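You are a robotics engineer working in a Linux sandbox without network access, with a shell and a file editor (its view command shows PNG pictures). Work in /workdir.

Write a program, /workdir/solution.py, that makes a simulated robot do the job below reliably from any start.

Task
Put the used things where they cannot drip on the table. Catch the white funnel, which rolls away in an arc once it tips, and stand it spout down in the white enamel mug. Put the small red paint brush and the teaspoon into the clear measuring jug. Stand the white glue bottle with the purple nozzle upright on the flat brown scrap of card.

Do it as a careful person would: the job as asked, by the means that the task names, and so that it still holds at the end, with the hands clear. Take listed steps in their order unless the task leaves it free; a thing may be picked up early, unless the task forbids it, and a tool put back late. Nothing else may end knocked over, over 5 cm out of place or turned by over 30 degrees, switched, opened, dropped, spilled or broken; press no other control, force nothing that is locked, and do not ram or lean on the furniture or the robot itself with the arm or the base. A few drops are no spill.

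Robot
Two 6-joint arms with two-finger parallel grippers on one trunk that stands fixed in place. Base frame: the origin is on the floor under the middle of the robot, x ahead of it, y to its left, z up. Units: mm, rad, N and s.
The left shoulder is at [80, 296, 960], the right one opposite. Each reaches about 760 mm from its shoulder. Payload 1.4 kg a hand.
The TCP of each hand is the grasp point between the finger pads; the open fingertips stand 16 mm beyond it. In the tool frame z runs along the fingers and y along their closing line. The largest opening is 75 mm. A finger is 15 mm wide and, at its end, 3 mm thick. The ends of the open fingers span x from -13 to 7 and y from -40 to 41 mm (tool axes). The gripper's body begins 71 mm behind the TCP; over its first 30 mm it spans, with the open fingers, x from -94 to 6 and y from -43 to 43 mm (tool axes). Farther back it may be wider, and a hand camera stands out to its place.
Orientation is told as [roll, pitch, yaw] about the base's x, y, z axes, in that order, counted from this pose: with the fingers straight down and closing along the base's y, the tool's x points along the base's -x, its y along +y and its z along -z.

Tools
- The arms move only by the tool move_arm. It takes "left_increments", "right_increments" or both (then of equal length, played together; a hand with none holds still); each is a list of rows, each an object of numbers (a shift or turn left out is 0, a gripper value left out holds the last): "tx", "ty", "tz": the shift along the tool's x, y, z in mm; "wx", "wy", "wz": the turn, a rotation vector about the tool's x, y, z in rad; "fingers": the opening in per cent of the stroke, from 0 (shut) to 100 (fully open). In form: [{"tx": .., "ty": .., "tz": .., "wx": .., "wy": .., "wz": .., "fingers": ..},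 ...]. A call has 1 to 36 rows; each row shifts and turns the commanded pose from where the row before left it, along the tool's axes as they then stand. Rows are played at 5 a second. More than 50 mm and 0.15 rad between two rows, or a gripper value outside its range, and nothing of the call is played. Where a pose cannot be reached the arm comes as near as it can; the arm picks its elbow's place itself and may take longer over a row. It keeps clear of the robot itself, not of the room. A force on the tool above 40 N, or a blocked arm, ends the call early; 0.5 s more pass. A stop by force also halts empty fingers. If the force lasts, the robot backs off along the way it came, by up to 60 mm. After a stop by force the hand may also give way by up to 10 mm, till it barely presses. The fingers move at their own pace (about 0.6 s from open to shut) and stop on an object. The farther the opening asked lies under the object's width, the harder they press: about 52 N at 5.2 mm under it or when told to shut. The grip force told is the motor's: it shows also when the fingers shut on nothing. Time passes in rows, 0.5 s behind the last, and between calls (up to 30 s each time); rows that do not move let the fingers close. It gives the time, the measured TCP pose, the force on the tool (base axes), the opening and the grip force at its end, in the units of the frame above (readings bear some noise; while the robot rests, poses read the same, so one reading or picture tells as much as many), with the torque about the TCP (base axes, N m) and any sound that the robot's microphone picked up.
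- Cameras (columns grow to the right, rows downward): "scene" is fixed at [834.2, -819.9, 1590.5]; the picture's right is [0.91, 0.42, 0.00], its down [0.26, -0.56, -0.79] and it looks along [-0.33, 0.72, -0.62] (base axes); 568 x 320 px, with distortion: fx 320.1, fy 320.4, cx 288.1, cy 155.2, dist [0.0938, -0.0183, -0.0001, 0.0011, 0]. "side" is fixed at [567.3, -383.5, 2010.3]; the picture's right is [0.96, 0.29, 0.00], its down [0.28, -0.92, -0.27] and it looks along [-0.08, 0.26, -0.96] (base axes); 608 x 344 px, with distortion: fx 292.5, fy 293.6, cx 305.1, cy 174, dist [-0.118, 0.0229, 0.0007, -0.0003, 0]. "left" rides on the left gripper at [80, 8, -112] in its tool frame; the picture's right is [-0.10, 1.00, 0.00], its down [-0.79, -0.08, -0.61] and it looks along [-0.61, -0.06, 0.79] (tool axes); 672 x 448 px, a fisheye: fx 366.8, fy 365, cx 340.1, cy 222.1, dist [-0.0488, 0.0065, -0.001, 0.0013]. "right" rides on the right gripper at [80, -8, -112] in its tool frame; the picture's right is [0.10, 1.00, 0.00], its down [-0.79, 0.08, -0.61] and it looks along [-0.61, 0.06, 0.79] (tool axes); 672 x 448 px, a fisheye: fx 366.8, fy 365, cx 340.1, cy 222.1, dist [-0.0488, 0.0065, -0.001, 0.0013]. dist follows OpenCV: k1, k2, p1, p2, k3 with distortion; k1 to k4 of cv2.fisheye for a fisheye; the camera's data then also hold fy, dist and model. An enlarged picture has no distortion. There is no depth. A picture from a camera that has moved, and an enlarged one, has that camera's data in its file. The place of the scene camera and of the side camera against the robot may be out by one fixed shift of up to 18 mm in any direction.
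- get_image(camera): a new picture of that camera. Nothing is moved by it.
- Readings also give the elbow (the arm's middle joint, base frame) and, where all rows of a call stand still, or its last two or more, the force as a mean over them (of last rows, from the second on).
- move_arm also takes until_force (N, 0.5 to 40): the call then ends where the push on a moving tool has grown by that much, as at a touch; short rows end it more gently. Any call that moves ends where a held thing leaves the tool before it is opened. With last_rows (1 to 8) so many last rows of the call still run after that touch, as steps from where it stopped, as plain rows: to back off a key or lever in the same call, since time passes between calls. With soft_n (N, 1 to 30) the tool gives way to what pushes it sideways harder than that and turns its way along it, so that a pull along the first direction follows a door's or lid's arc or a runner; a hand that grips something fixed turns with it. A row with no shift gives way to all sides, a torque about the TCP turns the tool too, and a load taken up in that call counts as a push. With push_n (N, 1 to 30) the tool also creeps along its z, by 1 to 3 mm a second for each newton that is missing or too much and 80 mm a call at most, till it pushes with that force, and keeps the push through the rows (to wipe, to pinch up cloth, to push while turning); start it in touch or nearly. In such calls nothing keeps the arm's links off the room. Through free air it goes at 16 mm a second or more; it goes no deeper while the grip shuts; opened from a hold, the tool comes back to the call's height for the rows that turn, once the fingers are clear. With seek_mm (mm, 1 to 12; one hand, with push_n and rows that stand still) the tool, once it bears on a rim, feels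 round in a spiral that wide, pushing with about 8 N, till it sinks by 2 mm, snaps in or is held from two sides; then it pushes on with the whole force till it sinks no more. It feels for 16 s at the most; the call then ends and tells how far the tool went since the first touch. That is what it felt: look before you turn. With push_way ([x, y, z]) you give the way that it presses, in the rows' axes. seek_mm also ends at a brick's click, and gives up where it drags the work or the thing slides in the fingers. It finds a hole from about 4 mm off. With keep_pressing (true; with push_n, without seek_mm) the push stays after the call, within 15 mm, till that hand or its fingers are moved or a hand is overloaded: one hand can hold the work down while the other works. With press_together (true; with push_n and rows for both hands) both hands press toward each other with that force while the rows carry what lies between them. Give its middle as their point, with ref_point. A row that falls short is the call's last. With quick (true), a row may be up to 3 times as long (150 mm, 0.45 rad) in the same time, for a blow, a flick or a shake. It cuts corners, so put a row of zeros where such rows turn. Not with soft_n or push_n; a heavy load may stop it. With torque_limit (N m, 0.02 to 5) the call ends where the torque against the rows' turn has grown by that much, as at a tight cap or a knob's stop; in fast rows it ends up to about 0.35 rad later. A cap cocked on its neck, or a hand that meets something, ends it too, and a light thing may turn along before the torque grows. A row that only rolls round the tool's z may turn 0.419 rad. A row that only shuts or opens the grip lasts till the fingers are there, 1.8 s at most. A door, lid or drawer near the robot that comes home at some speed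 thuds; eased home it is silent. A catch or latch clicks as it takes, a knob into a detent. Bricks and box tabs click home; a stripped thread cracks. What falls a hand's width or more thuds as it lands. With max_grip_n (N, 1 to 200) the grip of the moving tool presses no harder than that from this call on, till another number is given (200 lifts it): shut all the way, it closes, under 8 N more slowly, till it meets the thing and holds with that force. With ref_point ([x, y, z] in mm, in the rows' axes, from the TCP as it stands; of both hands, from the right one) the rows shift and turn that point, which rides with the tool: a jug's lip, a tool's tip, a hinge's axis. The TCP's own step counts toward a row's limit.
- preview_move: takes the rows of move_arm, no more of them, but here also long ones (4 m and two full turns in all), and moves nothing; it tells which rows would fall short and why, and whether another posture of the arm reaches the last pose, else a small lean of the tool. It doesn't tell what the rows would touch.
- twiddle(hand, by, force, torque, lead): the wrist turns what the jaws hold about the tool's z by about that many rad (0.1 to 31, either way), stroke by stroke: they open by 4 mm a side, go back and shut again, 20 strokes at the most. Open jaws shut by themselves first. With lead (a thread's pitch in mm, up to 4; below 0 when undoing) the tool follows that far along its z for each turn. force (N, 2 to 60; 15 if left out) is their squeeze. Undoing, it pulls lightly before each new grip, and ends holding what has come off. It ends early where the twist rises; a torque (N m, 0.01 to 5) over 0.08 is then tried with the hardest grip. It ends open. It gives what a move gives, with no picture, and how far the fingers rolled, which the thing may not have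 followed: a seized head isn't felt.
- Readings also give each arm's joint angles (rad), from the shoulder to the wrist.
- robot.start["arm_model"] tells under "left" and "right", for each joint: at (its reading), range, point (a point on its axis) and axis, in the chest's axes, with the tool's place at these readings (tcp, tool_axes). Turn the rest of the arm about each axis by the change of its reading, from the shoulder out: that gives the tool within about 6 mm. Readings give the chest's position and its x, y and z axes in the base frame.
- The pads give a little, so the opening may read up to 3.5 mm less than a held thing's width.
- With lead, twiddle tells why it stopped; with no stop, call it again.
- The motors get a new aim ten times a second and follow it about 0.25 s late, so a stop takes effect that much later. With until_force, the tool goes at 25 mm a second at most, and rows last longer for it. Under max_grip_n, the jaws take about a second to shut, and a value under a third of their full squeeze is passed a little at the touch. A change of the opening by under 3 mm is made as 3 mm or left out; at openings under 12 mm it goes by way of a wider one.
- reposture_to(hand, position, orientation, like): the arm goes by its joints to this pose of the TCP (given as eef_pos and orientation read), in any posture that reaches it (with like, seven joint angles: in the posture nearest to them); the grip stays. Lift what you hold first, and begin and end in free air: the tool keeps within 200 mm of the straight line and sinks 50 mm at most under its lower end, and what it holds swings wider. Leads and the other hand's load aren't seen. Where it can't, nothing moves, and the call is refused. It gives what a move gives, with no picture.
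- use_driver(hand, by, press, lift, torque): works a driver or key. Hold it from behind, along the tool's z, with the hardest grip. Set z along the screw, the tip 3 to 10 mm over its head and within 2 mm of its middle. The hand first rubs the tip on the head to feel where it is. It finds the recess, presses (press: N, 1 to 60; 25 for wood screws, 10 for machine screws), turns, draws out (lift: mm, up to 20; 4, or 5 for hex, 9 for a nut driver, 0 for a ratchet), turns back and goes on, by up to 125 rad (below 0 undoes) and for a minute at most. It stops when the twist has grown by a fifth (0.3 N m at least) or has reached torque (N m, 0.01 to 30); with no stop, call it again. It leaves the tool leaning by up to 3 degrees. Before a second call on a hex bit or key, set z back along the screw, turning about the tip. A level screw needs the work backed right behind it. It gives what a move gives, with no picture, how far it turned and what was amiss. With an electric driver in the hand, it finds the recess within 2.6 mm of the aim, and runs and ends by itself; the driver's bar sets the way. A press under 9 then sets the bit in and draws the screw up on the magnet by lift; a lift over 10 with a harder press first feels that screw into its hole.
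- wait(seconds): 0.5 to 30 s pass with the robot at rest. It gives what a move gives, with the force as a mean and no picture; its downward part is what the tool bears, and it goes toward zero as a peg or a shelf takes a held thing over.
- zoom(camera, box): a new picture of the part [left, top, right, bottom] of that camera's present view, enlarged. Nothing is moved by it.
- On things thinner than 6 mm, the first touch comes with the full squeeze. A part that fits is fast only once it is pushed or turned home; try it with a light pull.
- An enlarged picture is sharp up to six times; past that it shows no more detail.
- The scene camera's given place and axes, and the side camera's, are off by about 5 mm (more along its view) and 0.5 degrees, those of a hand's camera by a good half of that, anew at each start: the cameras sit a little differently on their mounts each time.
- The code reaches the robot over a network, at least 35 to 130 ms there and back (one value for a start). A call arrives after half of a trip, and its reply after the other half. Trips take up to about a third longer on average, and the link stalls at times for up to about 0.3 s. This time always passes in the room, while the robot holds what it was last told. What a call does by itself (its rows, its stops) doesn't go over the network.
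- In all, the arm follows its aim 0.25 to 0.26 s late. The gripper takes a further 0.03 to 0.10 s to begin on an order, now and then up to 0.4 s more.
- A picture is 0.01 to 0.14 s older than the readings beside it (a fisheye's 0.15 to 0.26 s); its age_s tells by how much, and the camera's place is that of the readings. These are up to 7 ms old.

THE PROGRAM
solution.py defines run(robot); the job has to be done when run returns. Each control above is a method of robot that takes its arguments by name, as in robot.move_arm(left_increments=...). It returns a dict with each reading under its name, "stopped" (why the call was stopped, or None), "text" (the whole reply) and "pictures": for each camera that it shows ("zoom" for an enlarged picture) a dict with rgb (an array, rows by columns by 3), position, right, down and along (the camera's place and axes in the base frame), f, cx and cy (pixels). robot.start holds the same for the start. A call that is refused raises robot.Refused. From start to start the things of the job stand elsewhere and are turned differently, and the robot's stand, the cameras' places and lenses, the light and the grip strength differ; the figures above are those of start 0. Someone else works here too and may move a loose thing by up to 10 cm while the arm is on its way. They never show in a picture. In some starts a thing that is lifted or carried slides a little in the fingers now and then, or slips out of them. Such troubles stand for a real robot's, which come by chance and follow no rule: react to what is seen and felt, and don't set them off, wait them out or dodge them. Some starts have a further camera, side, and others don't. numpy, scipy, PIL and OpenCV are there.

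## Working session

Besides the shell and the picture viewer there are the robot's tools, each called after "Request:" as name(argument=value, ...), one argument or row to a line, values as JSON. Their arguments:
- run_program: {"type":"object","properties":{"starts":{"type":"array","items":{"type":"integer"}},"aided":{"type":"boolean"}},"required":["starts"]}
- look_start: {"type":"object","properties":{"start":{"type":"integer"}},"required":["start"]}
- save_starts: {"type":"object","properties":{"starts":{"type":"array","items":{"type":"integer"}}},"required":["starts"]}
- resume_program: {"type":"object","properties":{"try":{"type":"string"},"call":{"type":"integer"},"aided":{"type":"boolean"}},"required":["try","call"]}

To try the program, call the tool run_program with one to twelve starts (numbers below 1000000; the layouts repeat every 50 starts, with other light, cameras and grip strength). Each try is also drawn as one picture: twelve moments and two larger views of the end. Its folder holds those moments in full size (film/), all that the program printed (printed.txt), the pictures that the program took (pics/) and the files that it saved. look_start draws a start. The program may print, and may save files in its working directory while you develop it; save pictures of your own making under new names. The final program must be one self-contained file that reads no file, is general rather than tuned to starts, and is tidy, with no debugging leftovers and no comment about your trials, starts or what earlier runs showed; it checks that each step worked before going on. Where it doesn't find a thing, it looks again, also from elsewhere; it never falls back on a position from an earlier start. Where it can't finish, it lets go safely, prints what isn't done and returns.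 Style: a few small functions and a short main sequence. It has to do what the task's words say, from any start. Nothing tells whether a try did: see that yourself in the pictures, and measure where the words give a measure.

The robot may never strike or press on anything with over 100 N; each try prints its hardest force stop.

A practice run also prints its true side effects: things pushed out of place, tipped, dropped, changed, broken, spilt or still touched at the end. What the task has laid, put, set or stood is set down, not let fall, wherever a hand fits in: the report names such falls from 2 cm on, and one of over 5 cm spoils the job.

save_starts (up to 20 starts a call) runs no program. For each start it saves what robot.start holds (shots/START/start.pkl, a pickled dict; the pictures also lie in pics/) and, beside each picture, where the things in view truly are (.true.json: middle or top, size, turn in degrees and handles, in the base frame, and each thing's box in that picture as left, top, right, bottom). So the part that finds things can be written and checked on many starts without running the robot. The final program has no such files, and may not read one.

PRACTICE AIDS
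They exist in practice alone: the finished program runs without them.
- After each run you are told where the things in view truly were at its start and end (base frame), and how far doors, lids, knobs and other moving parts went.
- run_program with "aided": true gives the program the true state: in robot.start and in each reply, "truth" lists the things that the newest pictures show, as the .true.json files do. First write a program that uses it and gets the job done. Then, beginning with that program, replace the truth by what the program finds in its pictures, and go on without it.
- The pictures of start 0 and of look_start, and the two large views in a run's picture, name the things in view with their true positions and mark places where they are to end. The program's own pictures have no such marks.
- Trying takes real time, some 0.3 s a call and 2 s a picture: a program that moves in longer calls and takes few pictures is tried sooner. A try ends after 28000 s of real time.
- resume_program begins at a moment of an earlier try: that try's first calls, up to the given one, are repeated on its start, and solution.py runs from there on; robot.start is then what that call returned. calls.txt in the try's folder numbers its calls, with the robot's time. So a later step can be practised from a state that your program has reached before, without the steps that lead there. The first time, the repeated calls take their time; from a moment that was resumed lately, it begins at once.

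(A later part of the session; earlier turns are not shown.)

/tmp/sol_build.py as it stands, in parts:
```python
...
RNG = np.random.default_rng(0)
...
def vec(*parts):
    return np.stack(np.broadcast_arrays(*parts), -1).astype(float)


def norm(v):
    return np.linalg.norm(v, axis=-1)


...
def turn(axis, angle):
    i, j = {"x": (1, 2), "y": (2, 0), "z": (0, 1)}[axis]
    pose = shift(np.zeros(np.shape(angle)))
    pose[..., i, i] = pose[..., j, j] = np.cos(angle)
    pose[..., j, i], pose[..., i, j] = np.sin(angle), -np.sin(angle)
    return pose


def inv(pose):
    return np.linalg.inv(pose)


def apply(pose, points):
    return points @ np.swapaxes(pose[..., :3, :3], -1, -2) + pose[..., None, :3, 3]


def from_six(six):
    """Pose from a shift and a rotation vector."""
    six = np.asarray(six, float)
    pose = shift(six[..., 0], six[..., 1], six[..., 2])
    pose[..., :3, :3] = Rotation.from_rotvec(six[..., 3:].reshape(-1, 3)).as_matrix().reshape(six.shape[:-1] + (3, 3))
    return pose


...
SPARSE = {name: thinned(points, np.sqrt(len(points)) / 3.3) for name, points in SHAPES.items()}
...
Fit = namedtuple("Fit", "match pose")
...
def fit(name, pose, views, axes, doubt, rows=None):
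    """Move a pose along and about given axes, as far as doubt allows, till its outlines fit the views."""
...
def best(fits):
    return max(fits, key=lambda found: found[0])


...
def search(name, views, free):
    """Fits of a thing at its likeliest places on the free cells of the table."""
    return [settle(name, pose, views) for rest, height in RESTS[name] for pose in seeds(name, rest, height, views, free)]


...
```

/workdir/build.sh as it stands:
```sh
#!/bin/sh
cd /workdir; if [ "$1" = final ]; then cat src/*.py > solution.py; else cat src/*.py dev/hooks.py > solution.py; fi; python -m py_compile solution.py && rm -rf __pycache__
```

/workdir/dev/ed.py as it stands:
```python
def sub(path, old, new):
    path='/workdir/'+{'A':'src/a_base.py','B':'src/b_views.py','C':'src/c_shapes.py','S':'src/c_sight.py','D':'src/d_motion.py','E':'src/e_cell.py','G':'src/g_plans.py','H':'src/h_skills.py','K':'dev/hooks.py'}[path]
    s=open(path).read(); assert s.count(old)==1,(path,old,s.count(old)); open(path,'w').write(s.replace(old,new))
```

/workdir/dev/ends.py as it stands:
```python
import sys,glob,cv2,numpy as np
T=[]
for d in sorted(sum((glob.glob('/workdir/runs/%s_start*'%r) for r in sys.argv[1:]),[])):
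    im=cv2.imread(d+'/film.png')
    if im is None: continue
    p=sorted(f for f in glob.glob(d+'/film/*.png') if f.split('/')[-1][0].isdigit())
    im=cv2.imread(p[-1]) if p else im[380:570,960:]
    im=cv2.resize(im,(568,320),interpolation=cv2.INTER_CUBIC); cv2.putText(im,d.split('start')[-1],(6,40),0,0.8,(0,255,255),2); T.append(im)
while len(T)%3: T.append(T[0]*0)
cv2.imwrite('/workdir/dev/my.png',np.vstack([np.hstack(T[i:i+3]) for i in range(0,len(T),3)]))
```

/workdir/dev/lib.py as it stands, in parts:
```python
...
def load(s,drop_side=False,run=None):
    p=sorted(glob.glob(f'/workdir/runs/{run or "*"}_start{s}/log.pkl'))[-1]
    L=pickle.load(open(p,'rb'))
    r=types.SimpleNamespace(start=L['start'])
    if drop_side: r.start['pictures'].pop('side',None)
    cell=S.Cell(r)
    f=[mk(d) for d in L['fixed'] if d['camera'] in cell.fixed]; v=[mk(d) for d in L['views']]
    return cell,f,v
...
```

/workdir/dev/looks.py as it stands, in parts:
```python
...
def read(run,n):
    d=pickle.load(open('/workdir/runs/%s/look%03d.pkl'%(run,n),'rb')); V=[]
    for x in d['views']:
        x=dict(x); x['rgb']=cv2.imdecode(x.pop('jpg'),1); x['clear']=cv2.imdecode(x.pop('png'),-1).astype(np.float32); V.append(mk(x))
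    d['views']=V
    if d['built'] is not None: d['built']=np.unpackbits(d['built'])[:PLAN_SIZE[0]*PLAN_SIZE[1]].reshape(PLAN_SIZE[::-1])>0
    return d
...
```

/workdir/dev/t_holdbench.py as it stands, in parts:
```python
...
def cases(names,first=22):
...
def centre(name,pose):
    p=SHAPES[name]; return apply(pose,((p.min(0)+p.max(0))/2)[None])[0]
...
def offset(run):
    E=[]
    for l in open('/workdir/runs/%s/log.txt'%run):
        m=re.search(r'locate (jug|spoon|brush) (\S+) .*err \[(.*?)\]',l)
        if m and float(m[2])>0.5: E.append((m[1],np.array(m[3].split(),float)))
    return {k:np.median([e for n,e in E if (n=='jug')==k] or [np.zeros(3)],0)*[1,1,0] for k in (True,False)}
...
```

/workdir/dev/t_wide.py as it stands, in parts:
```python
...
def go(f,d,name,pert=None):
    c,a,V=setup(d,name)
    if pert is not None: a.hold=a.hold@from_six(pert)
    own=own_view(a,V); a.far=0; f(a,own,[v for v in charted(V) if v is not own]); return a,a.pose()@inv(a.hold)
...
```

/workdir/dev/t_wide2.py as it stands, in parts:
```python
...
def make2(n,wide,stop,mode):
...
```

```bash
cd /workdir/dev && export OMP_NUM_THREADS=1 && cat > t_wide3.py <<'E'
from t_wide2 import *
import random
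name=sys.argv[1]; N=int(sys.argv[2])
C=list(cases([name],25)); random.seed(1); random.shuffle(C); rng=np.random.default_rng(1)
W=(14,5,14,0.15,0.25,0.15)
fs={'old':make2(0,W,-1,'hop'),'hop38':make2(50,W,0.38,'hop'),'hop45':make2(50,W,0.45,'hop')}
R={k:[] for k in fs}; Z={k:[] for k in fs}
def dist(A,B): return norm(apply(A,SPARSE[name])-apply(B,SPARSE[name])).max() if name!='funnel' else norm(apply(A,vec(0,0,[0,125]))-apply(B,vec(0,0,[0,125]))).max()
for run,n,_,kind in C[:N]:
    d=read(run,n); a,ref=go(fs['old'],d,name); m0=a.m
    ang=rng.uniform(0,7); r=rng.uniform(10,26)
    pert=np.array([r*np.cos(ang),0,r*np.sin(ang),rng.normal()*0.04,rng.uniform(-0.35,0.35),rng.normal()*0.04])
    row=[]
    for k,f in fs.items():
        if m0>0.42: b,P=go(f,d,name,pert); R[k].append(dist(P,ref))
        if m0<0.45:
            b,P=go(f,d,name); Z[k].append(dist(P,ref))
            if Z[k][-1]>8: print('  jump',k,run,n,'m0 %.2f far %.2f'%(m0,b.far),round(Z[k][-1]),'err ref',centre(name,ref)-d['truth'][NAMES[name]]['centre'],'new',centre(name,P)-d['truth'][NAMES[name]]['centre'])
for k in fs: print(name,k,len(R[k]),'slid: >10mm %.2f'%np.mean(np.array(R[k])>10),np.percentile(R[k],[50,75,90,100]).round(1),'| plain',len(Z[k]),np.percentile(Z[k] or [0],[50,90,100]).round(1))
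E
(python t_wide3.py funnel 110 > /tmp/f.txt &  (python t_wide3.py brush 60; python t_wide3.py bottle 50) > /tmp/b.txt; wait); cat /tmp/f.txt /tmp/b.txt
```

```text
  jump hop38 067_start6171 10 m0 0.22 far 0.49 43 err ref [ 13.66 -22.99  13.87] new [-1.84  5.29  4.12]
  jump hop45 067_start6171 10 m0 0.22 far 0.50 43 err ref [ 13.66 -22.99  13.87] new [-0.81  6.85  1.15]
  jump hop38 067_start6171 8 m0 0.16 far 0.49 40 err ref [ 14.33 -21.85  14.57] new [-5.41  1.66  9.05]
  jump hop45 067_start6171 8 m0 0.16 far 0.46 41 err ref [ 14.33 -21.85  14.57] new [-2.93  5.46  0.97]
funnel old 103 slid: >10mm 0.09 [ 2.2  4.4  8.3 40.3] | plain 8 [0.5 0.7 0.9]
funnel hop38 103 slid: >10mm 0.06 [ 2.2  4.3  7.8 15.8] | plain 8 [ 0.6 41.1 42.7]
funnel hop45 103 slid: >10mm 0.06 [ 2.1  4.1  6.4 16.2] | plain 8 [ 0.9 41.5 42.5]
brush old 60 slid: >10mm 0.35 [ 5.3 15.6 27.8 64.6] | plain 1 [0.7 0.7 0.7]
brush hop38 60 slid: >10mm 0.35 [ 5.2 14.  29.2 68.8] | plain 1 [0.6 0.6 0.6]
brush hop45 60 slid: >10mm 0.30 [ 5.1 11.3 24.8 71.9] | plain 1 [0.3 0.3 0.3]
bottle old 46 slid: >10mm 0.52 [11.6 31.4 46.1 64.5] | plain 12 [0.5 1.  1. ]
bottle hop38 46 slid: >10mm 0.48 [ 8.5 20.9 38.6 61.6] | plain 12 [0.5 1.  1.6]
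bottle hop45 46 slid: >10mm 0.41 [ 7.6 18.9 34.7 71.7] | plain 12 [0.4 1.4 1.7]
```

```bash
cd /workdir/dev && export OMP_NUM_THREADS=1 && cat > t_slides.py <<'E'
from t_holdbench import *
import collections
prev={}; cnt=collections.Counter()
for run,n,name,kind in cases(['funnel','brush','spoon','bottle'],22):
    d=pickle.load(open('/workdir/runs/%s/look%03d.pkl'%(run,n),'rb')); t=d['truth'].get(NAMES[name])
    hs=[h for h,a in d['arms'].items() if a['thing']==name]
    if not t or not hs: continue
    a=d['arms'][hs[0]]; loc=apply(inv(a['pose']),np.array([t['centre']]))[0]; est=centre(name,inv(a['hold']))
    key=(run,name,hs[0]); p=prev.get(key); cnt[name]+=1
    if p and p[0]==n-1 and (abs(a['width']-p[3])>1.0 or norm(est-p[2])>9):
        print(run,n,name,'w %.1f->%.1f'%(p[3],a['width']),'true move',np.round(loc-p[1]),'est move before this look',np.round(est-p[2]))
    prev[key]=(n,loc,est,a['width'])
print(cnt)
E
python t_slides.py | grep -v spoon | tail -60
```

```text
022_start121 6 funnel w 14.2->14.2 true move [ 0. -0.  0.] est move before this look [-4. -1.  9.]
022_start128 12 funnel w 7.5->7.5 true move [-2. -4. -2.] est move before this look [-8.  1.  9.]
022_start128 39 bottle w 28.4->28.4 true move [-2.  1. -4.] est move before this look [-4.  1. 10.]
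025_start120 17 brush w 23.4->23.4 true move [ 1.  1. -0.] est move before this look [ 4. -1. -8.]
025_start120 36 bottle w 40.5->39.0 true move [13.  9. -6.] est move before this look [ 1.  1. -0.]
025_start132 5 funnel w 14.9->14.9 true move [ 2. -1.  2.] est move before this look [-9.  3. 10.]
027_start138 16 brush w 23.2->23.2 true move [-3. 10.  9.] est move before this look [-3.  1. 21.]
027_start138 38 bottle w 34.2->26.7 true move [15.  8. -4.] est move before this look [ 0.  1. -0.]
027_start184 5 funnel w 14.1->11.9 true move [ 21. -10.  16.] est move before this look [ 2. -2. -4.]
027_start184 6 funnel w 11.9->11.9 true move [-1.  1. -1.] est move before this look [17. -4.  9.]
027_start184 10 funnel w 7.0->4.8 true move [ 3. 19.  5.] est move before this look [-4. -2.  3.]
027_start184 11 funnel w 4.8->4.8 true move [-1. -1.  1.] est move before this look [ 7.  5. -3.]
028_start147 37 bottle w 26.3->26.3 true move [ 0. -1.  1.] est move before this look [45.  1. 16.]
028_start150 5 funnel w 16.8->16.8 true move [-1.  1. -4.] est move before this look [-4. -2.  8.]
028_start150 21 brush w 23.5->23.5 true move [ 2. -0. -0.] est move before this look [ 7. -3. -7.]
029_start215 5 funnel w 16.5->16.5 true move [ 3. -9.  6.] est move before this look [-5.  0.  9.]
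030_start242 6 funnel w 15.0->15.0 true move [ 1.  2. -1.] est move before this look [ 2.  2. 13.]
030_start242 51 bottle w 40.8->39.6 true move [10.  4. -9.] est move before this look [-0. -0.  0.]
030_start245 5 funnel w 15.8->15.8 true move [ 4. -3.  4.] est move before this look [-5. -1. 10.]
033_start257 5 funnel w 16.1->16.1 true move [-6.  8. -2.] est move before this look [-4. -0.  9.]
038_start6117 10 funnel w 6.4->6.4 true move [ 1.  1. -1.] est move before this look [-0.  2. 12.]
046_start328 54 bottle w 27.6->25.8 true move [ 13. -25.  -8.] est move before this look [0. 1. 1.]
067_start6171 8 funnel w 15.6->12.2 true move [ 16. -11.  16.] est move before this look [-0.  1.  0.]
067_start6171 13 funnel w 7.2->7.2 true move [ 0. -2.  2.] est move before this look [ 16.  -5. -23.]
```

```bash
cd /workdir/dev && export OMP_NUM_THREADS=1 && python - <<'E'
from ed import sub
sub('H','''# How far a held thing may be from where it was last seen, in tool axes: if it has kept still, and if it has slid.
STEADY, SLID = (2.5, 1.5, 2.5, 0.015, 0.025, 0.015), (7, 2, 7, 0.03, 0.15, 0.03)
''','''# How far a held thing may be from where it was last seen, in tool axes: if it has kept still, slid, or nearly slid out.
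STEADY, SLID, ADRIFT = (2.5, 1.5, 2.5, 0.015, 0.025, 0.015), (7, 2, 7, 0.03, 0.15, 0.03), (14, 5, 14, 0.15, 0.25, 0.15)
''')
sub('H','''def refit(arm, own, others):
''','''def discounted(found, toll):
    return found._replace(match=found.match - toll - 0.4 * max(0.55 - found.match, 0))


def wander(name, found, views, tool):
    """The best fit of a held thing that is reached by random hops of shrinking length."""
    for hop in from_six(RNG.normal(size=(50, 6)) * np.outer(np.linspace(1, 0.2, 50), ADRIFT)):
        found = best([found, fit(name, tool @ hop @ inv(tool) @ found.pose, views, tool, SLID)])
    return found


def refit(arm, own, others):
''')
sub('H','''            score, pose = fit(arm.thing, tool @ turn("y", swing) @ inv(arm.hold), views, tool, SLID)
            found = best([found, Fit(score - 0.06 - 0.2 * abs(swing) - 0.4 * max(0.55 - score, 0), pose)])
''','''            slid = fit(arm.thing, tool @ turn("y", swing) @ inv(arm.hold), views, tool, SLID)
            found = best([found, discounted(slid, 0.06 + 0.2 * abs(swing))])
    if found.match < 0.45:
        found = best([found, discounted(wander(arm.thing, found, views, tool), 0.1)])
''')
E
cat > t_wide4.py <<'E'
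from t_wide2 import *
W=(14,5,14,0.15,0.25,0.15); old=make2(0,W,-1,'hop'); k=0
for name in sys.argv[1:]:
  for run,n,_,kind in cases([name],25):
    d=read(run,n)
    if NAMES[name] not in d['truth']: continue
    a,ref=go(old,d,name)
    if a.m<0.45:
        k+=1; b,P=go(refit,d,name); e=norm(apply(P,SPARSE[name])-apply(ref,SPARSE[name])).max(); t=d['truth'][NAMES[name]]['centre']
        if e>6: print(name,run,n,'m0 %.2f'%a.m,round(e),'err old',centre(name,ref)-t,'new',centre(name,P)-t,'off',offset(run)[False])
print(k)
E
(python t_wide4.py funnel > /tmp/f.txt & python t_wide4.py brush bottle > /tmp/b.txt; wait); cat /tmp/f.txt /tmp/b.txt
```

```text
funnel 038_start328 8 m0 0.39 12 err old [-6.22 11.36  2.28] new [-6.1  10.67  3.95] off [ 0.9  5.5 -0. ]
funnel 046_start328 9 m0 0.39 19 err old [-1.57 12.43 -0.69] new [-9.28 10.52  4.45] off [-1.85  5.75 -0.  ]
funnel 067_start6171 8 m0 0.18 47 err old [ 14.33 -21.85  14.57] new [-0.23  6.56 -0.18] off [ 3.1   9.35 -0.  ]
funnel 067_start6171 9 m0 0.23 54 err old [ 13.49 -22.23  14.08] new [-0.93  7.55  2.36] off [ 3.1   9.35 -0.  ]
funnel 067_start6171 10 m0 0.22 54 err old [ 13.66 -22.99  13.87] new [1.54 7.85 1.81] off [ 3.1   9.35 -0.  ]
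funnel 067_start6171 12 m0 0.39 32 err old [-11.28   1.12  -1.86] new [-9.91  4.59 -0.06] off [ 3.1   9.35 -0.  ]
22
brush 029_start224 16 m0 0.38 12 err old [-13.8   -1.89   1.77] new [-10.19  -3.03   1.45] off [-8.1  0.8 -0. ]
brush 030_start241 16 m0 0.42 14 err old [3.71 2.37 4.67] new [0.44 0.83 0.28] off [-1.1  -1.05 -0.  ]
bottle 027_start138 37 m0 0.43 19 err old [ 4.93 14.54 18.29] new [-0.01  4.25  4.22] off [-6.7  2.3 -0. ]
bottle 027_start138 38 m0 0.41 50 err old [-4.74 -2.64 50.53] new [-3.44 -3.03  0.97] off [-6.7  2.3 -0. ]
bottle 027_start138 39 m0 0.38 47 err old [-8.41 -1.54 46.8 ] new [-4.45 -4.89  0.55] off [-6.7  2.3 -0. ]
bottle 027_start138 40 m0 0.42 17 err old [-4.78  1.01 19.96] new [-5.61 -1.54  3.  ] off [-6.7  2.3 -0. ]
bottle 027_start138 41 m0 0.42 17 err old [-4.5  -3.82  2.17] new [-4.57 -3.47  1.58] off [-6.7  2.3 -0. ]
bottle 028_start147 36 m0 0.37 51 err old [10.65 -1.75 49.7 ] new [-0.67  0.97  0.91] off [-0.35 -1.15 -0.  ]
26
```

```bash
cd /workdir && grep -n "DELIVER spoon" runs/067_start6171/log.txt | head -1; awk '/DELIVER spoon/{f=1} /DELIVER bottle/{f=0} f' runs/067_start6171/log.txt | grep -v "route\|locate [bc]\|CHOOSE\|locate jug" | cut -c1-210 | head -110
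```

```text
176: 345  368 DELIVER spoon
 345  368 DELIVER spoon
 349  379   look 22 deliver update 16 l [-2.7 0.1 1.8] r [-3.6 0.1 3.0]
 349  380    locate spoon 0.61  moved 0.0 err [-1.5 6.9 -0.6] true tilt 0 yaw -172.0 low 0
 349  384 PICK_UP spoon
 349  393  plan spoon left by_handle 50 -31.59 tool z [0.7 -0.2 -0.7] [0.1 -0.7 -0.7] down [425 -15.4 888] [0.5 -0.9 0.0]
 349  396  plan spoon right by_handle 50 21.46 tool z [0.7 0.1 -0.7] [0.2 0.6 -0.7] down [467 -427 888] [0.3 1.0 0.0]
 349  396 TAKE ('right', 'by_handle', None)
 368  401     fingers r 32 31.50
 375  407   look 23 take sight 4 l [-2.9 -0.3 2.4] r [-8.1 -0.7 2.2]
 375  408    locate spoon 0.60  moved 5.0 err [3.1 8.9 -0.6] true tilt 0 yaw -172.0 low 0
 375  408    displ right 0.64 0.63 [0.1 -0.7 0.4]
 379  409     reach r [-1.4 -0.7 -0.1] gap 1.5 bias [-0.1 0.7 -0.4 -0.0 0.1 -0.4]
 381  414   look 24 take sight 4 l [-2.9 -0.4 2.2] r [-9.6 -0.1 2.2]
 381  414    locate spoon 0.60  moved 0.3 err [3.2 9.0 -0.6] true tilt 0 yaw -172.0 low 0
 381  414    displ right 0.64 0.66 [-0.9 -0.6 0.8]
 386  415     reach r [-0.4 -0.3 -0.1] gap 0.5 bias [-0.0 0.3 0.2 -0.4 -0.4 -0.2]
 388  416     reach r [0.0 -0.3 1.7] gap 1.7 bias [-0.2 1.2 -0.4 -0.3 0.0 -0.5]
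 389  417     fingers r 0 6.80
 392  419     reach r [-1.7 1.8 -1.9] gap 3.1 bias [0.4 -1.0 0.0 -0.3 -0.6 0.2]
 392  419 CARRY spoon
 395  424   look 25 deliver carry 4 l [-2.9 0.2 2.3] r [-7.3 -0.7 1.2]
 395  424    hold spoon w 6.80 m 0.20 0.15 0.21 0.34 0.45 0.56 0.56 0.37 0.31 0.36 0.29 0.70 change [0.5 0.5 -2.2] [-0.0 0.8 -0.0] err [2.2 7.6 0.6] true tilt 5 yaw -168.0 low 49 est tilt 91
 395  426  plan spoon right by_handle 50 23.79 tool z [0.7 0.1 -0.7] [0.2 0.6 -0.7] down [467 -428 891] [0.3 1.0 0.0]
 404  432     reach r [1.9 -0.4 0.4] gap 2.0 bias [-0.0 0.3 0.5 -0.5 0.4 -0.3]
 406  437   look 26 carry check_way 4 l [-3.2 0.3 2.5] r [-7.2 2.1 -0.1]
 406  437    hold spoon w 6.80 m 0.47 0.42 0.35 0.40 0.39 0.38 0.39 0.36 0.43 0.45 0.43 0.75 change [-1.4 1.4 -0.2] [-0.3 -1.1 -0.3] err [6.9 6.1 4.3] true tilt 7 yaw -104.0 low 46 est tilt 89
 406  437 SET_DOWN ('right', 'by_handle', None)
 408  438     reach r [2.8 -1.2 3.4] gap 4.6 bias [0.2 0.5 -0.9 -0.1 -0.3 0.7]
 409  439     reach r [-2.1 0.5 -3.7] gap 4.3 bias [0.2 0.5 -0.1 -0.4 -0.4 0.4]
 412  444   look 27 set_down check_way 4 l [-2.9 -0.0 2.1] r [-9.7 2.9 -0.3]
 412  444    hold spoon w 6.80 m 0.45 0.33 0.38 0.40 0.43 0.41 0.41 0.41 0.43 0.44 0.45 0.74 change [-0.5 0.8 0.2] [-0.1 -0.4 -0.2] err [4.4 9.6 3.3] true tilt 8 yaw -106.0 low 19 est tilt 89
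 416  447 LET_GO
 417  448     fingers r 32 31.90
 425  453 DELIVER spoon
 427  463   look 28 deliver update 16 l [-3.1 0.0 2.2] r [-4.6 -0.8 3.2]
 427  464    locate spoon 0.62  moved 3.1 err [2.0 8.8 -0.3] true tilt 5 yaw -106.0 low -1
 427  467 PICK_UP spoon
 427  470  plan spoon right by_handle jug 8.28 tool z [0.1 -0.0 -1.0] [0.9 -0.4 -0.3] down [638 -252 900] [0.3 -0.1 1.0]
 427  470 TAKE ('right', 'by_handle', 'jug')
 436  474     fingers r 32 31.90
 443  481   look 29 take sight 4 l [-2.5 -0.3 2.1] r [-9.1 0.4 1.5]
 443  481    locate spoon 0.64  moved 3.5 err [3.5 12.0 -0.3] true tilt 5 yaw -106.0 low -1
 443  481    displ right 0.64 0.63 [1.1 0.8 -0.9]
 446  482     reach r [-0.8 -1.3 -3.7] gap 4.0 bias [0.4 1.1 -0.3 -0.3 -0.6 -0.3]
 448  486   look 30 take sight 4 l [-2.7 -0.2 2.1] r [-8.3 0.2 -0.3]
 448  486    locate spoon 0.66  moved 2.2 err [4.7 9.9 -0.3] true tilt 5 yaw -106.0 low -1
 448  486    displ right 0.69 0.69 [-0.0 -0.1 -1.4]
 452  488     reach r [0.7 -0.0 2.3] gap 2.4 bias [-0.2 0.8 -1.1 0.5 -0.2 0.1]
 455  489     reach r [-0.2 1.0 -1.9] gap 2.1 bias [-0.1 0.7 0.3 -0.7 0.1 -0.4]
 456  490     fingers r 0 0.00
 456  490 !! TROUBLE in take : the fingers missed the spoon
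 456  490 DELIVER spoon
 456  490 LET_GO
 457  491     fingers r 32 31.90
 467  504   look 31 deliver update 16 l [-2.9 -0.1 2.3] r [-4.5 -0.3 2.7]
 467  504    locate spoon 0.64  moved 5.7 err [2.3 10.3 -0.3] true tilt 18 yaw -111.0 low -4
 467  507 PICK_UP spoon
 467  510  plan spoon right by_handle jug 2.81 tool z [0.1 0.0 -1.0] [0.8 0.5 -0.3] down [631 -264 907] [0.3 0.2 0.9]
 467  510 TAKE ('right', 'by_handle', 'jug')
 476  514     fingers r 32 31.90
 483  520   look 32 take sight 4 l [-2.9 -0.3 2.3] r [-9.7 0.5 1.1]
 483  520    locate spoon 0.59  moved 1.7 err [3.1 11.8 -0.3] true tilt 18 yaw -111.0 low -4
 483  520    displ right 0.55 0.55 [0.7 1.3 0.1]
 485  521     reach r [-2.5 1.3 -1.8] gap 3.4 bias [0.4 0.8 -0.5 -0.2 0.1 0.1]
 488  525   look 33 take sight 4 l [-3.1 -0.6 2.3] r [-9.0 -0.1 -0.4]
 488  525    locate spoon 0.60  moved 3.0 err [5.8 12.8 -0.3] true tilt 18 yaw -111.0 low -4
 488  525    displ right 0.63 0.63 [-0.6 -1.3 -0.9]
 491  526     reach r [0.2 -0.2 1.8] gap 1.8 bias [0.4 1.1 -0.1 -0.4 0.1 0.6]
 492  527     reach r [-0.5 -0.7 -1.6] gap 1.8 bias [0.4 1.1 0.2 -0.6 -0.1 0.5]
 494  528     fingers r 0 0.00
 494  528 !! TROUBLE in take : the fingers missed the spoon
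 494  528 DELIVER spoon
 494  528 LET_GO
 494  528     fingers r 32 31.90
 505  541   look 34 deliver update 16 l [-3.0 -0.4 2.3] r [-4.5 -0.2 2.9]
 505  541    locate spoon 0.63  moved 5.7 err [1.6 9.7 -0.3] true tilt 5 yaw -116.0 low -1
 505  545 PICK_UP spoon
 505  547  plan spoon right by_handle jug -4.80 tool z [0.1 0.1 -1.0] [1.0 -0.1 -0.2] down [640 -239 911] [0.3 -0.0 0.9]
 505  550  plan spoon right by_handle 50 26.69 tool z [0.0 -0.0 -1.0] [0.1 -0.0 -1.0] down [491 -235 888] [-0.3 1.0 0.0]
 505  550 TAKE ('right', 'by_handle', None)
 517  555     fingers r 32 31.90
 524  561   look 35 take sight 4 l [-2.5 -0.2 1.9] r [-10.5 1.2 -0.2]
 524  567    locate spoon 0.49 first 0.49 false 0.28 moved 3.0 err [4.2 7.7 -0.3] true tilt 5 yaw -116.0 low -1
 524  567    displ right 0.61 0.61 [0.1 1.2 1.8]
 532  571     reach r [-0.1 0.1 -3.0] gap 3.0 bias [0.5 1.2 -0.9 0.2 -0.1 0.6]
 535  575   look 36 take sight 4 l [-2.6 -0.3 2.0] r [-11.0 0.4 -0.7]
 535  575    locate spoon 0.53  moved 0.9 err [5.1 7.1 -0.3] true tilt 5 yaw -116.0 low -1
 535  575    displ right 0.64 0.63 [0.8 2.2 2.7]
 539  577     reach r [0.4 -0.2 2.9] gap 3.0 bias [0.3 0.3 -0.4 0.2 -0.2 0.2]
 542  578     reach r [-1.4 0.3 -1.5] gap 2.1 bias [0.2 0.7 -0.0 -0.1 -0.3 -0.0]
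 543  579     fingers r 0 7.20
 545  580     reach r [2.4 -0.3 3.2] gap 4.0 bias [0.2 1.0 -1.3 0.4 -0.1 0.0]
 545  580 CARRY spoon
 547  584   look 37 deliver carry 4 l [-2.5 0.0 1.8] r [-11.6 1.6 -1.1]
 547  584    hold spoon w 7.20 m 0.33 0.31 0.00 0.00 0.39 0.22 0.30 0.45 0.46 0.51 0.43 0.33 change [-0.0 0.0 -0.0] [-0.0 20.6 -0.0] err [9.1 12.8 -13.5] true tilt 6 yaw -117.0 low 45 est tilt 69
 547  586  plan spoon right by_handle 50 26.77 tool z [0.0 -0.0 -1.0] [0.2 -0.3 -0.9] down [496 -219 889] [-0.4 0.9 0.0]
 553  589     reach r [2.1 0.6 1.0] gap 2.4 bias [0.4 -0.5 -0.6 -0.1 -0.8 -0.3]
 556  593   look 38 carry check_way 4 l [-2.8 -0.3 2.0] r [-9.9 2.2 -0.5]
 556  593    hold spoon w 7.20 m 0.58 0.54 0.44 0.33 0.34 0.33 0.31 0.27 0.29 0.24 0.25 0.68 change [-2.9 1.0 -0.9] [-0.0 -25.6 0.7] err [2.8 5.0 4.6] true tilt 22 yaw -66.0 low 38 est tilt 115
 556  594  plan spoon right by_handle 50 28.98 tool z [0.2 -0.3 -0.9] [0.0 0.1 -1.0] down [489 -225 890] [-0.3 0.9 0.0]
 561  597     reach r [0.8 0.6 -1.3] gap 1.7 bias [0.2 0.3 -0.1 -0.7 -0.2 0.1]
 563  601   look 39 carry check_way 4 l [-2.9 -0.0 1.9] r --
 563  601    hold spoon w 7.20 m 0.00 0.27 0.36 0.39 0.45 0.39 0.48 0.22 0.24 0.25 0.25 0.65 change [-0.8 0.2 1.4] [-0.0 3.1 0.6] err [1.9 5.0 0.1] true tilt 8 yaw -70.0 low 43 est tilt 87
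 563  601 SET_DOWN ('right', 'by_handle', None)
 565  602     reach r [0.9 -0.9 -0.7] gap 1.5 bias [0.2 1.0 -1.2 0.2 -0.7 0.0]
 566  603     reach r [-2.4 -0.5 -4.7] gap 5.3 bias [0.2 1.0 -0.1 -0.4 -0.6 0.0]
 569  607   look 40 set_down check_way 4 l [-2.8 -0.1 2.0] r --
 569  607    hold spoon w 7.20 m 0.35 0.35 0.35 0.40 0.44 0.53 0.42 0.32 0.27 0.39 0.41 0.64 change [-0.3 0.0 -0.5] [-0.0 -1.2 -0.0] err [1.8 5.1 0.4] true tilt 7 yaw -70.0 low 24 est tilt 91
 573  610 LET_GO
 574  610     fingers r 32 32.30
```

```bash
cd /workdir && python - <<'E'
import glob,re,numpy as np
R=[]
for f in sorted(glob.glob('runs/*/log.txt')):
    if int(f[5:8])<22: continue
    L=open(f).read().split('\n'); name=None; tz=None; plans={}
    for i,l in enumerate(L):
        m=re.search(r'PICK_UP (\w+)',l)
        if m: name=m[1]; plans={}
        m=re.search(r'plan spoon (\w+) by_handle (\w+) \S+ tool z \[(.*?)\]',l)
        if m: plans[(m[1],m[2]=='jug')]=float(m[3].split()[2])
        m=re.search(r"TAKE \('(\w+)', 'by_handle', (\S+)\)",l)
        if m: tz=plans.get((m[1],m[2]=="'jug'"))
        m=re.search(r'fingers \w 0 (\S+)',l)
        if m and name=='spoon' and 'reach' in L[i-1]:
            r=re.search(r'reach \w \[(.*?)\] gap (\S+) bias \[(.*?)\]',L[i-1]); w=float(m[1])
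            nxt=re.search(r'hold spoon w (\S+)','\n'.join(L[i:i+6])); w2=float(nxt[1]) if nxt else -1
            R.append((f[5:-8],float(r[1].split()[2]),tz,w,w2))
A=np.array([(r[1],r[2] or 0,r[3],r[4]) for r in R]); print(len(A))
for lo,hi in ((-20,-6),(-6,-4),(-4,-2.5),(-2.5,-1),(-1,9)):
    k=(A[:,0]>=lo)&(A[:,0]<hi)
    for nm,kk in (('steep',A[:,1]<-0.85),('lean',A[:,1]>=-0.85)):
        B=A[k&kk]; print(lo,hi,nm,len(B),'missed',(B[:,2]<1).sum(),'rolled',((B[:,2]>=1)&(B[:,2]<4)|(B[:,3]>0.5)&(B[:,3]<4)).sum(),'lost on lift',((B[:,2]>=1)&(B[:,3]<0.5)).sum())
for r in R:
    if r[3]<1: print(r)
E
```

```text
132
-20 -6 steep 39 missed 0 rolled 8 lost on lift 1
-20 -6 lean 2 missed 0 rolled 0 lost on lift 0
-6 -4 steep 49 missed 1 rolled 4 lost on lift 6
-6 -4 lean 6 missed 1 rolled 0 lost on lift 0
-4 -2.5 steep 27 missed 1 rolled 3 lost on lift 3
-4 -2.5 lean 1 missed 0 rolled 0 lost on lift 0
-2.5 -1 steep 6 missed 2 rolled 0 lost on lift 0
-2.5 -1 lean 1 missed 0 rolled 0 lost on lift 0
-1 9 steep 0 missed 0 rolled 0 lost on lift 0
-1 9 lean 1 missed 0 rolled 0 lost on lift 0
('033_start257', -5.7, -1.0, 0.0, -1)
('033_start257', -6.0, -0.8, 0.0, -1)
('038_start328', -4.0, -1.0, 0.0, -1)
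('067_start6171', -1.9, -1.0, 0.0, -1)
('067_start6171', -1.6, -1.0, 0.0, -1)
```

```bash
cd /workdir && ./build.sh final && wc -l solution.py && awk 'length>125{print FILENAME": "FNR": "length}' solution.py; rm -rf /tmp/src_068; cp -r src /tmp/src_068; cp solution.py /tmp/solution_068.py
```

```text
1574 solution.py
```

Request:
run_program(
  starts=[6172,6173,6174,6175,6176,6177],
)

```text
start 6172: the program ran to its end; ended at 507 s after 466 calls; force stops 0; side effects: none; picture: runs/068_start6172/film.png
truly, at the start (base frame, mm): funnel middle [596.0, 83.0, 942.0], turned -30.0 degrees; enamel mug middle [625.0, 317.0, 920.0], turned 149.0 degrees; paint brush middle [451.0, -278.0, 887.0], turned 126.0 degrees; measuring jug middle [713.0, -337.0, 952.0], turned 119.0 degrees; teaspoon middle [455.0, -95.0, 887.0], turned 51.0 degrees; glue bottle middle [487.0, 213.0, 967.0], turned -26.0 degrees; scrap card middle [729.0, 40.0, 881.0], turned -90.0 degrees; sanding block middle [480.0, -700.0, 895.0], turned -90.0 degrees
truly, at the end (base frame, mm): funnel middle [644.0, 318.0, 946.0], turned 44.0 degrees; enamel mug middle [625.0, 317.0, 920.0], turned 149.0 degrees; paint brush middle [761.0, -347.0, 971.0], turned -171.0 degrees; measuring jug middle [713.0, -337.0, 952.0], turned 119.0 degrees; teaspoon middle [742.0, -358.0, 948.0], turned 162.0 degrees; glue bottle middle [715.0, 38.0, 970.0], turned -25.0 degrees; scrap card middle [729.0, 40.0, 881.0], turned -90.0 degrees
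truly, parts that move: cooler latch turns from 0 (shut) to 90 (open) degrees: -0 at the start, -0 to -0 on the way, -0 at the end; tool case clasp turns from 0 (shut) to 75 (open) degrees: 0 at the start, 0 to 0 on the way, 0 at the end; plain end carrying handle turns from 0 (shut) to 168 (open) degrees: -0 at the start, -0 to -0 on the way, -0 at the end; tool case lid turns from 0 (shut) to 105 (open) degrees: -0 at the start, -0 to -0 on the way, -0 at the end; cooler lid turns from 0 (shut) to 100 (open) degrees: -0 at the start, -0 to -0 on the way, -0 at the end; drain end carrying handle turns from 0 (shut) to 168 (open) degrees: -0 at the start, -0 to -0 on the way, -0 at the end

start 6173: the program ran to its end; ended at 481 s after 490 calls; force stops 0; side effects: none; picture: runs/068_start6173/film.png
truly, at the start (base frame, mm): funnel middle [575.0, -95.0, 942.0], turned -103.0 degrees; enamel mug middle [608.0, 300.0, 920.0], turned -97.0 degrees; paint brush middle [442.0, -420.0, 887.0], turned -66.0 degrees; measuring jug middle [676.0, -268.0, 952.0], turned -178.0 degrees; teaspoon middle [481.0, -233.0, 887.0], turned 173.0 degrees; glue bottle middle [476.0, 222.0, 967.0], turned 70.0 degrees; scrap card middle [729.0, 90.0, 881.0], turned -90.0 degrees; sanding block middle [480.0, -650.0, 895.0], turned -90.0 degrees
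truly, at the end (base frame, mm): funnel middle [600.0, 324.0, 946.0], turned 139.0 degrees; enamel mug middle [608.0, 300.0, 920.0], turned -97.0 degrees; paint brush middle [726.0, -266.0, 967.0], turned 179.0 degrees; measuring jug middle [676.0, -268.0, 952.0], turned -178.0 degrees; teaspoon middle [702.0, -258.0, 943.0], turned -156.0 degrees; glue bottle middle [730.0, 93.0, 970.0], turned 92.0 degrees; scrap card middle [729.0, 90.0, 881.0], turned -90.0 degrees
truly, parts that move: cooler latch turns from 0 (shut) to 90 (open) degrees: -0 at the start, -0 to -0 on the way, -0 at the end; tool case clasp turns from 0 (shut) to 75 (open) degrees: 0 at the start, 0 to 0 on the way, 0 at the end; plain end carrying handle turns from 0 (shut) to 168 (open) degrees: -0 at the start, -0 to -0 on the way, -0 at the end; tool case lid turns from 0 (shut) to 105 (open) degrees: -0 at the start, -0 to -0 on the way, -0 at the end; cooler lid turns from 0 (shut) to 100 (open) degrees: -0 at the start, -0 to -0 on the way, -0 at the end; drain end carrying handle turns from 0 (shut) to 168 (open) degrees: -0 at the start, -0 to -0 on the way, -0 at the end

start 6174: the program ran to its end; ended at 529 s after 473 calls; force stops 0; side effects: none; picture: runs/068_start6174/film.png
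truly, at the start (base frame, mm): funnel middle [534.0, 40.0, 942.0], turned -115.0 degrees; enamel mug middle [559.0, 310.0, 920.0], turned -58.0 degrees; paint brush middle [427.0, -250.0, 887.0], turned -3.0 degrees; measuring jug middle [527.0, -372.0, 952.0], turned 175.0 degrees; teaspoon middle [399.0, -81.0, 887.0], turned 103.0 degrees; glue bottle middle [354.0, 255.0, 967.0], turned 100.0 degrees; scrap card middle [679.0, 90.0, 881.0], turned -90.0 degrees; sanding block middle [430.0, -650.0, 895.0], turned -90.0 degrees
truly, at the end (base frame, mm): funnel middle [549.0, 330.0, 946.0], turned 122.0 degrees; enamel mug middle [559.0, 310.0, 920.0], turned -58.0 degrees; paint brush middle [582.0, -370.0, 970.0], turned -162.0 degrees; measuring jug middle [527.0, -372.0, 952.0], turned 175.0 degrees; teaspoon middle [565.0, -380.0, 946.0], turned 161.0 degrees; glue bottle middle [678.0, 90.0, 970.0], turned 77.0 degrees; scrap card middle [679.0, 90.0, 881.0], turned -90.0 degrees; sanding block middle [430.0, -650.0, 895.0], turned -90.0 degrees
truly, parts that move: cooler latch turns from 0 (shut) to 90 (open) degrees: -0 at the start, -0 to -0 on the way, -0 at the end; tool case clasp turns from 0 (shut) to 75 (open) degrees: 0 at the start, 0 to 0 on the way, 0 at the end; tool case lid turns from 0 (shut) to 105 (open) degrees: -0 at the start, -0 to -0 on the way, -0 at the end; plain end carrying handle turns from 0 (shut) to 168 (open) degrees: -0 at the start, -0 to -0 on the way, -0 at the end; cooler lid turns from 0 (shut) to 100 (open) degrees: -0 at the start, -0 to -0 on the way, -0 at the end; drain end carrying handle turns from 0 (shut) to 168 (open) degrees: -0 at the start, -0 to -0 on the way, -0 at the end

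start 6175: the program ran to its end; ended at 484 s after 468 calls; force stops 0; side effects: none; picture: runs/068_start6175/film.png
truly, at the start (base frame, mm): funnel middle [563.0, 21.0, 942.0], turned -143.0 degrees; enamel mug middle [562.0, 295.0, 920.0], turned -22.0 degrees; paint brush middle [382.0, -282.0, 887.0], turned 92.0 degrees; measuring jug middle [574.0, -224.0, 952.0], turned -20.0 degrees; teaspoon middle [431.0, 39.0, 887.0], turned 95.0 degrees; glue bottle middle [407.0, 441.0, 967.0], turned -27.0 degrees; scrap card middle [679.0, 190.0, 881.0], turned -90.0 degrees; sanding block middle [430.0, -550.0, 895.0], turned -90.0 degrees; cotton rag middle [711.0, -500.0, 881.0], its own corners [[640.0, -400.0, 881.0], [627.0, -587.0, 882.0], [777.0, -592.0, 888.0], [787.0, -410.0, 883.0]], 95% lying open
truly, at the end (base frame, mm): funnel middle [554.0, 294.0, 946.0], turned -42.0 degrees; enamel mug middle [562.0, 295.0, 920.0], turned -22.0 degrees; paint brush middle [596.0, -216.0, 970.0], turned -179.0 degrees; measuring jug middle [574.0, -224.0, 952.0], turned -20.0 degrees; teaspoon middle [564.0, -207.0, 940.0], turned -156.0 degrees; glue bottle middle [677.0, 188.0, 970.0], turned 15.0 degrees; scrap card middle [679.0, 190.0, 881.0], turned -90.0 degrees; sanding block middle [430.0, -550.0, 895.0], turned -90.0 degrees
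truly, parts that move: cooler latch turns from 0 (shut) to 90 (open) degrees: -0 at the start, -0 to -0 on the way, -0 at the end; tool case clasp turns from 0 (shut) to 75 (open) degrees: 0 at the start, 0 to 0 on the way, 0 at the end; drain end carrying handle turns from 0 (shut) to 168 (open) degrees: -0 at the start, -0 to -0 on the way, -0 at the end; cooler lid turns from 0 (shut) to 100 (open) degrees: -0 at the start, -0 to -0 on the way, -0 at the end
deliver spoon - the spoon has moved

start 6176: the program ran to its end; ended at 651 s after 619 calls; force stops 0; side effects: none; picture: runs/068_start6176/film.png
truly, at the start (base frame, mm): funnel middle [530.0, 140.0, 942.0], turned 90.0 degrees; enamel mug middle [535.0, 295.0, 920.0], turned 94.0 degrees; paint brush middle [399.0, -259.0, 887.0], turned 98.0 degrees; measuring jug middle [559.0, -182.0, 952.0], turned 0.0 degrees; teaspoon middle [526.0, 31.0, 887.0], turned 171.0 degrees; glue bottle middle [395.0, 237.0, 967.0], turned 89.0 degrees; scrap card middle [679.0, 190.0, 881.0], turned -90.0 degrees; sanding block middle [430.0, -550.0, 895.0], turned -90.0 degrees
truly, at the end (base frame, mm): funnel middle [530.0, 287.0, 946.0], turned 129.0 degrees; enamel mug middle [535.0, 295.0, 920.0], turned 94.0 degrees; paint brush middle [582.0, -186.0, 971.0], turned -179.0 degrees; measuring jug middle [559.0, -182.0, 952.0], turned 0.0 degrees; teaspoon middle [558.0, -170.0, 945.0], turned -127.0 degrees; glue bottle middle [677.0, 191.0, 970.0], turned 87.0 degrees; scrap card middle [679.0, 190.0, 881.0], turned -90.0 degrees; sanding block middle [430.0, -550.0, 895.0], turned -90.0 degrees
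truly, parts that move: cooler latch turns from 0 (shut) to 90 (open) degrees: -0 at the start, -0 to -0 on the way, -0 at the end; cooler lid turns from 0 (shut) to 100 (open) degrees: -0 at the start, -0 to -0 on the way, -0 at the end; drain end carrying handle turns from 0 (shut) to 168 (open) degrees: -0 at the start, -0 to -0 on the way, -0 at the end

start 6177: the program ran to its end; ended at 528 s after 482 calls; force stops 0; side effects: none; picture: runs/068_start6177/film.png
truly, at the start (base frame, mm): funnel middle [559.0, -40.0, 942.0], turned 64.0 degrees; enamel mug middle [540.0, 168.0, 920.0], turned -36.0 degrees; paint brush middle [417.0, -532.0, 887.0], turned -108.0 degrees; measuring jug middle [634.0, -416.0, 952.0], turned 51.0 degrees; teaspoon middle [565.0, -237.0, 887.0], turned -24.0 degrees; glue bottle middle [418.0, 59.0, 967.0], turned -6.0 degrees; scrap card middle [729.0, -60.0, 881.0], turned -90.0 degrees
truly, at the end (base frame, mm): funnel middle [538.0, 183.0, 946.0], turned 34.0 degrees; enamel mug middle [540.0, 168.0, 920.0], turned -36.0 degrees; paint brush middle [661.0, -424.0, 970.0], turned -180.0 degrees; measuring jug middle [634.0, -416.0, 952.0], turned 51.0 degrees; teaspoon middle [641.0, -433.0, 950.0], turned 173.0 degrees; glue bottle middle [730.0, -62.0, 970.0], turned 15.0 degrees; scrap card middle [729.0, -60.0, 881.0], turned -90.0 degrees
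truly, parts that move: cooler latch turns from 0 (shut) to 90 (open) degrees: -0 at the start, -0 to -0 on the way, -0 at the end; tool case clasp turns from 0 (shut) to 75 (open) degrees: 0 at the start, 0 to 0 on the way, 0 at the end; tool case lid turns from 0 (shut) to 105 (open) degrees: -0 at the start, -0 to -0 on the way, -0 at the end; plain end carrying handle turns from 0 (shut) to 168 (open) degrees: -0 at the start, -0 to -0 on the way, -0 at the end; cooler lid turns from 0 (shut) to 100 (open) degrees: -0 at the start, -0 to -0 on the way, -0 at the end; drain end carrying handle turns from 0 (shut) to 168 (open) degrees: -0 at the start, -0 to -0 on the way, -0 at the end
deliver spoon - the spoon has moved
```

```bash
cd /workdir && cmp solution.py /tmp/solution_068.py && echo "solution.py is the final build 068" && cd dev && python ends.py 064 068
```

```text
solution.py is the final build 068
```

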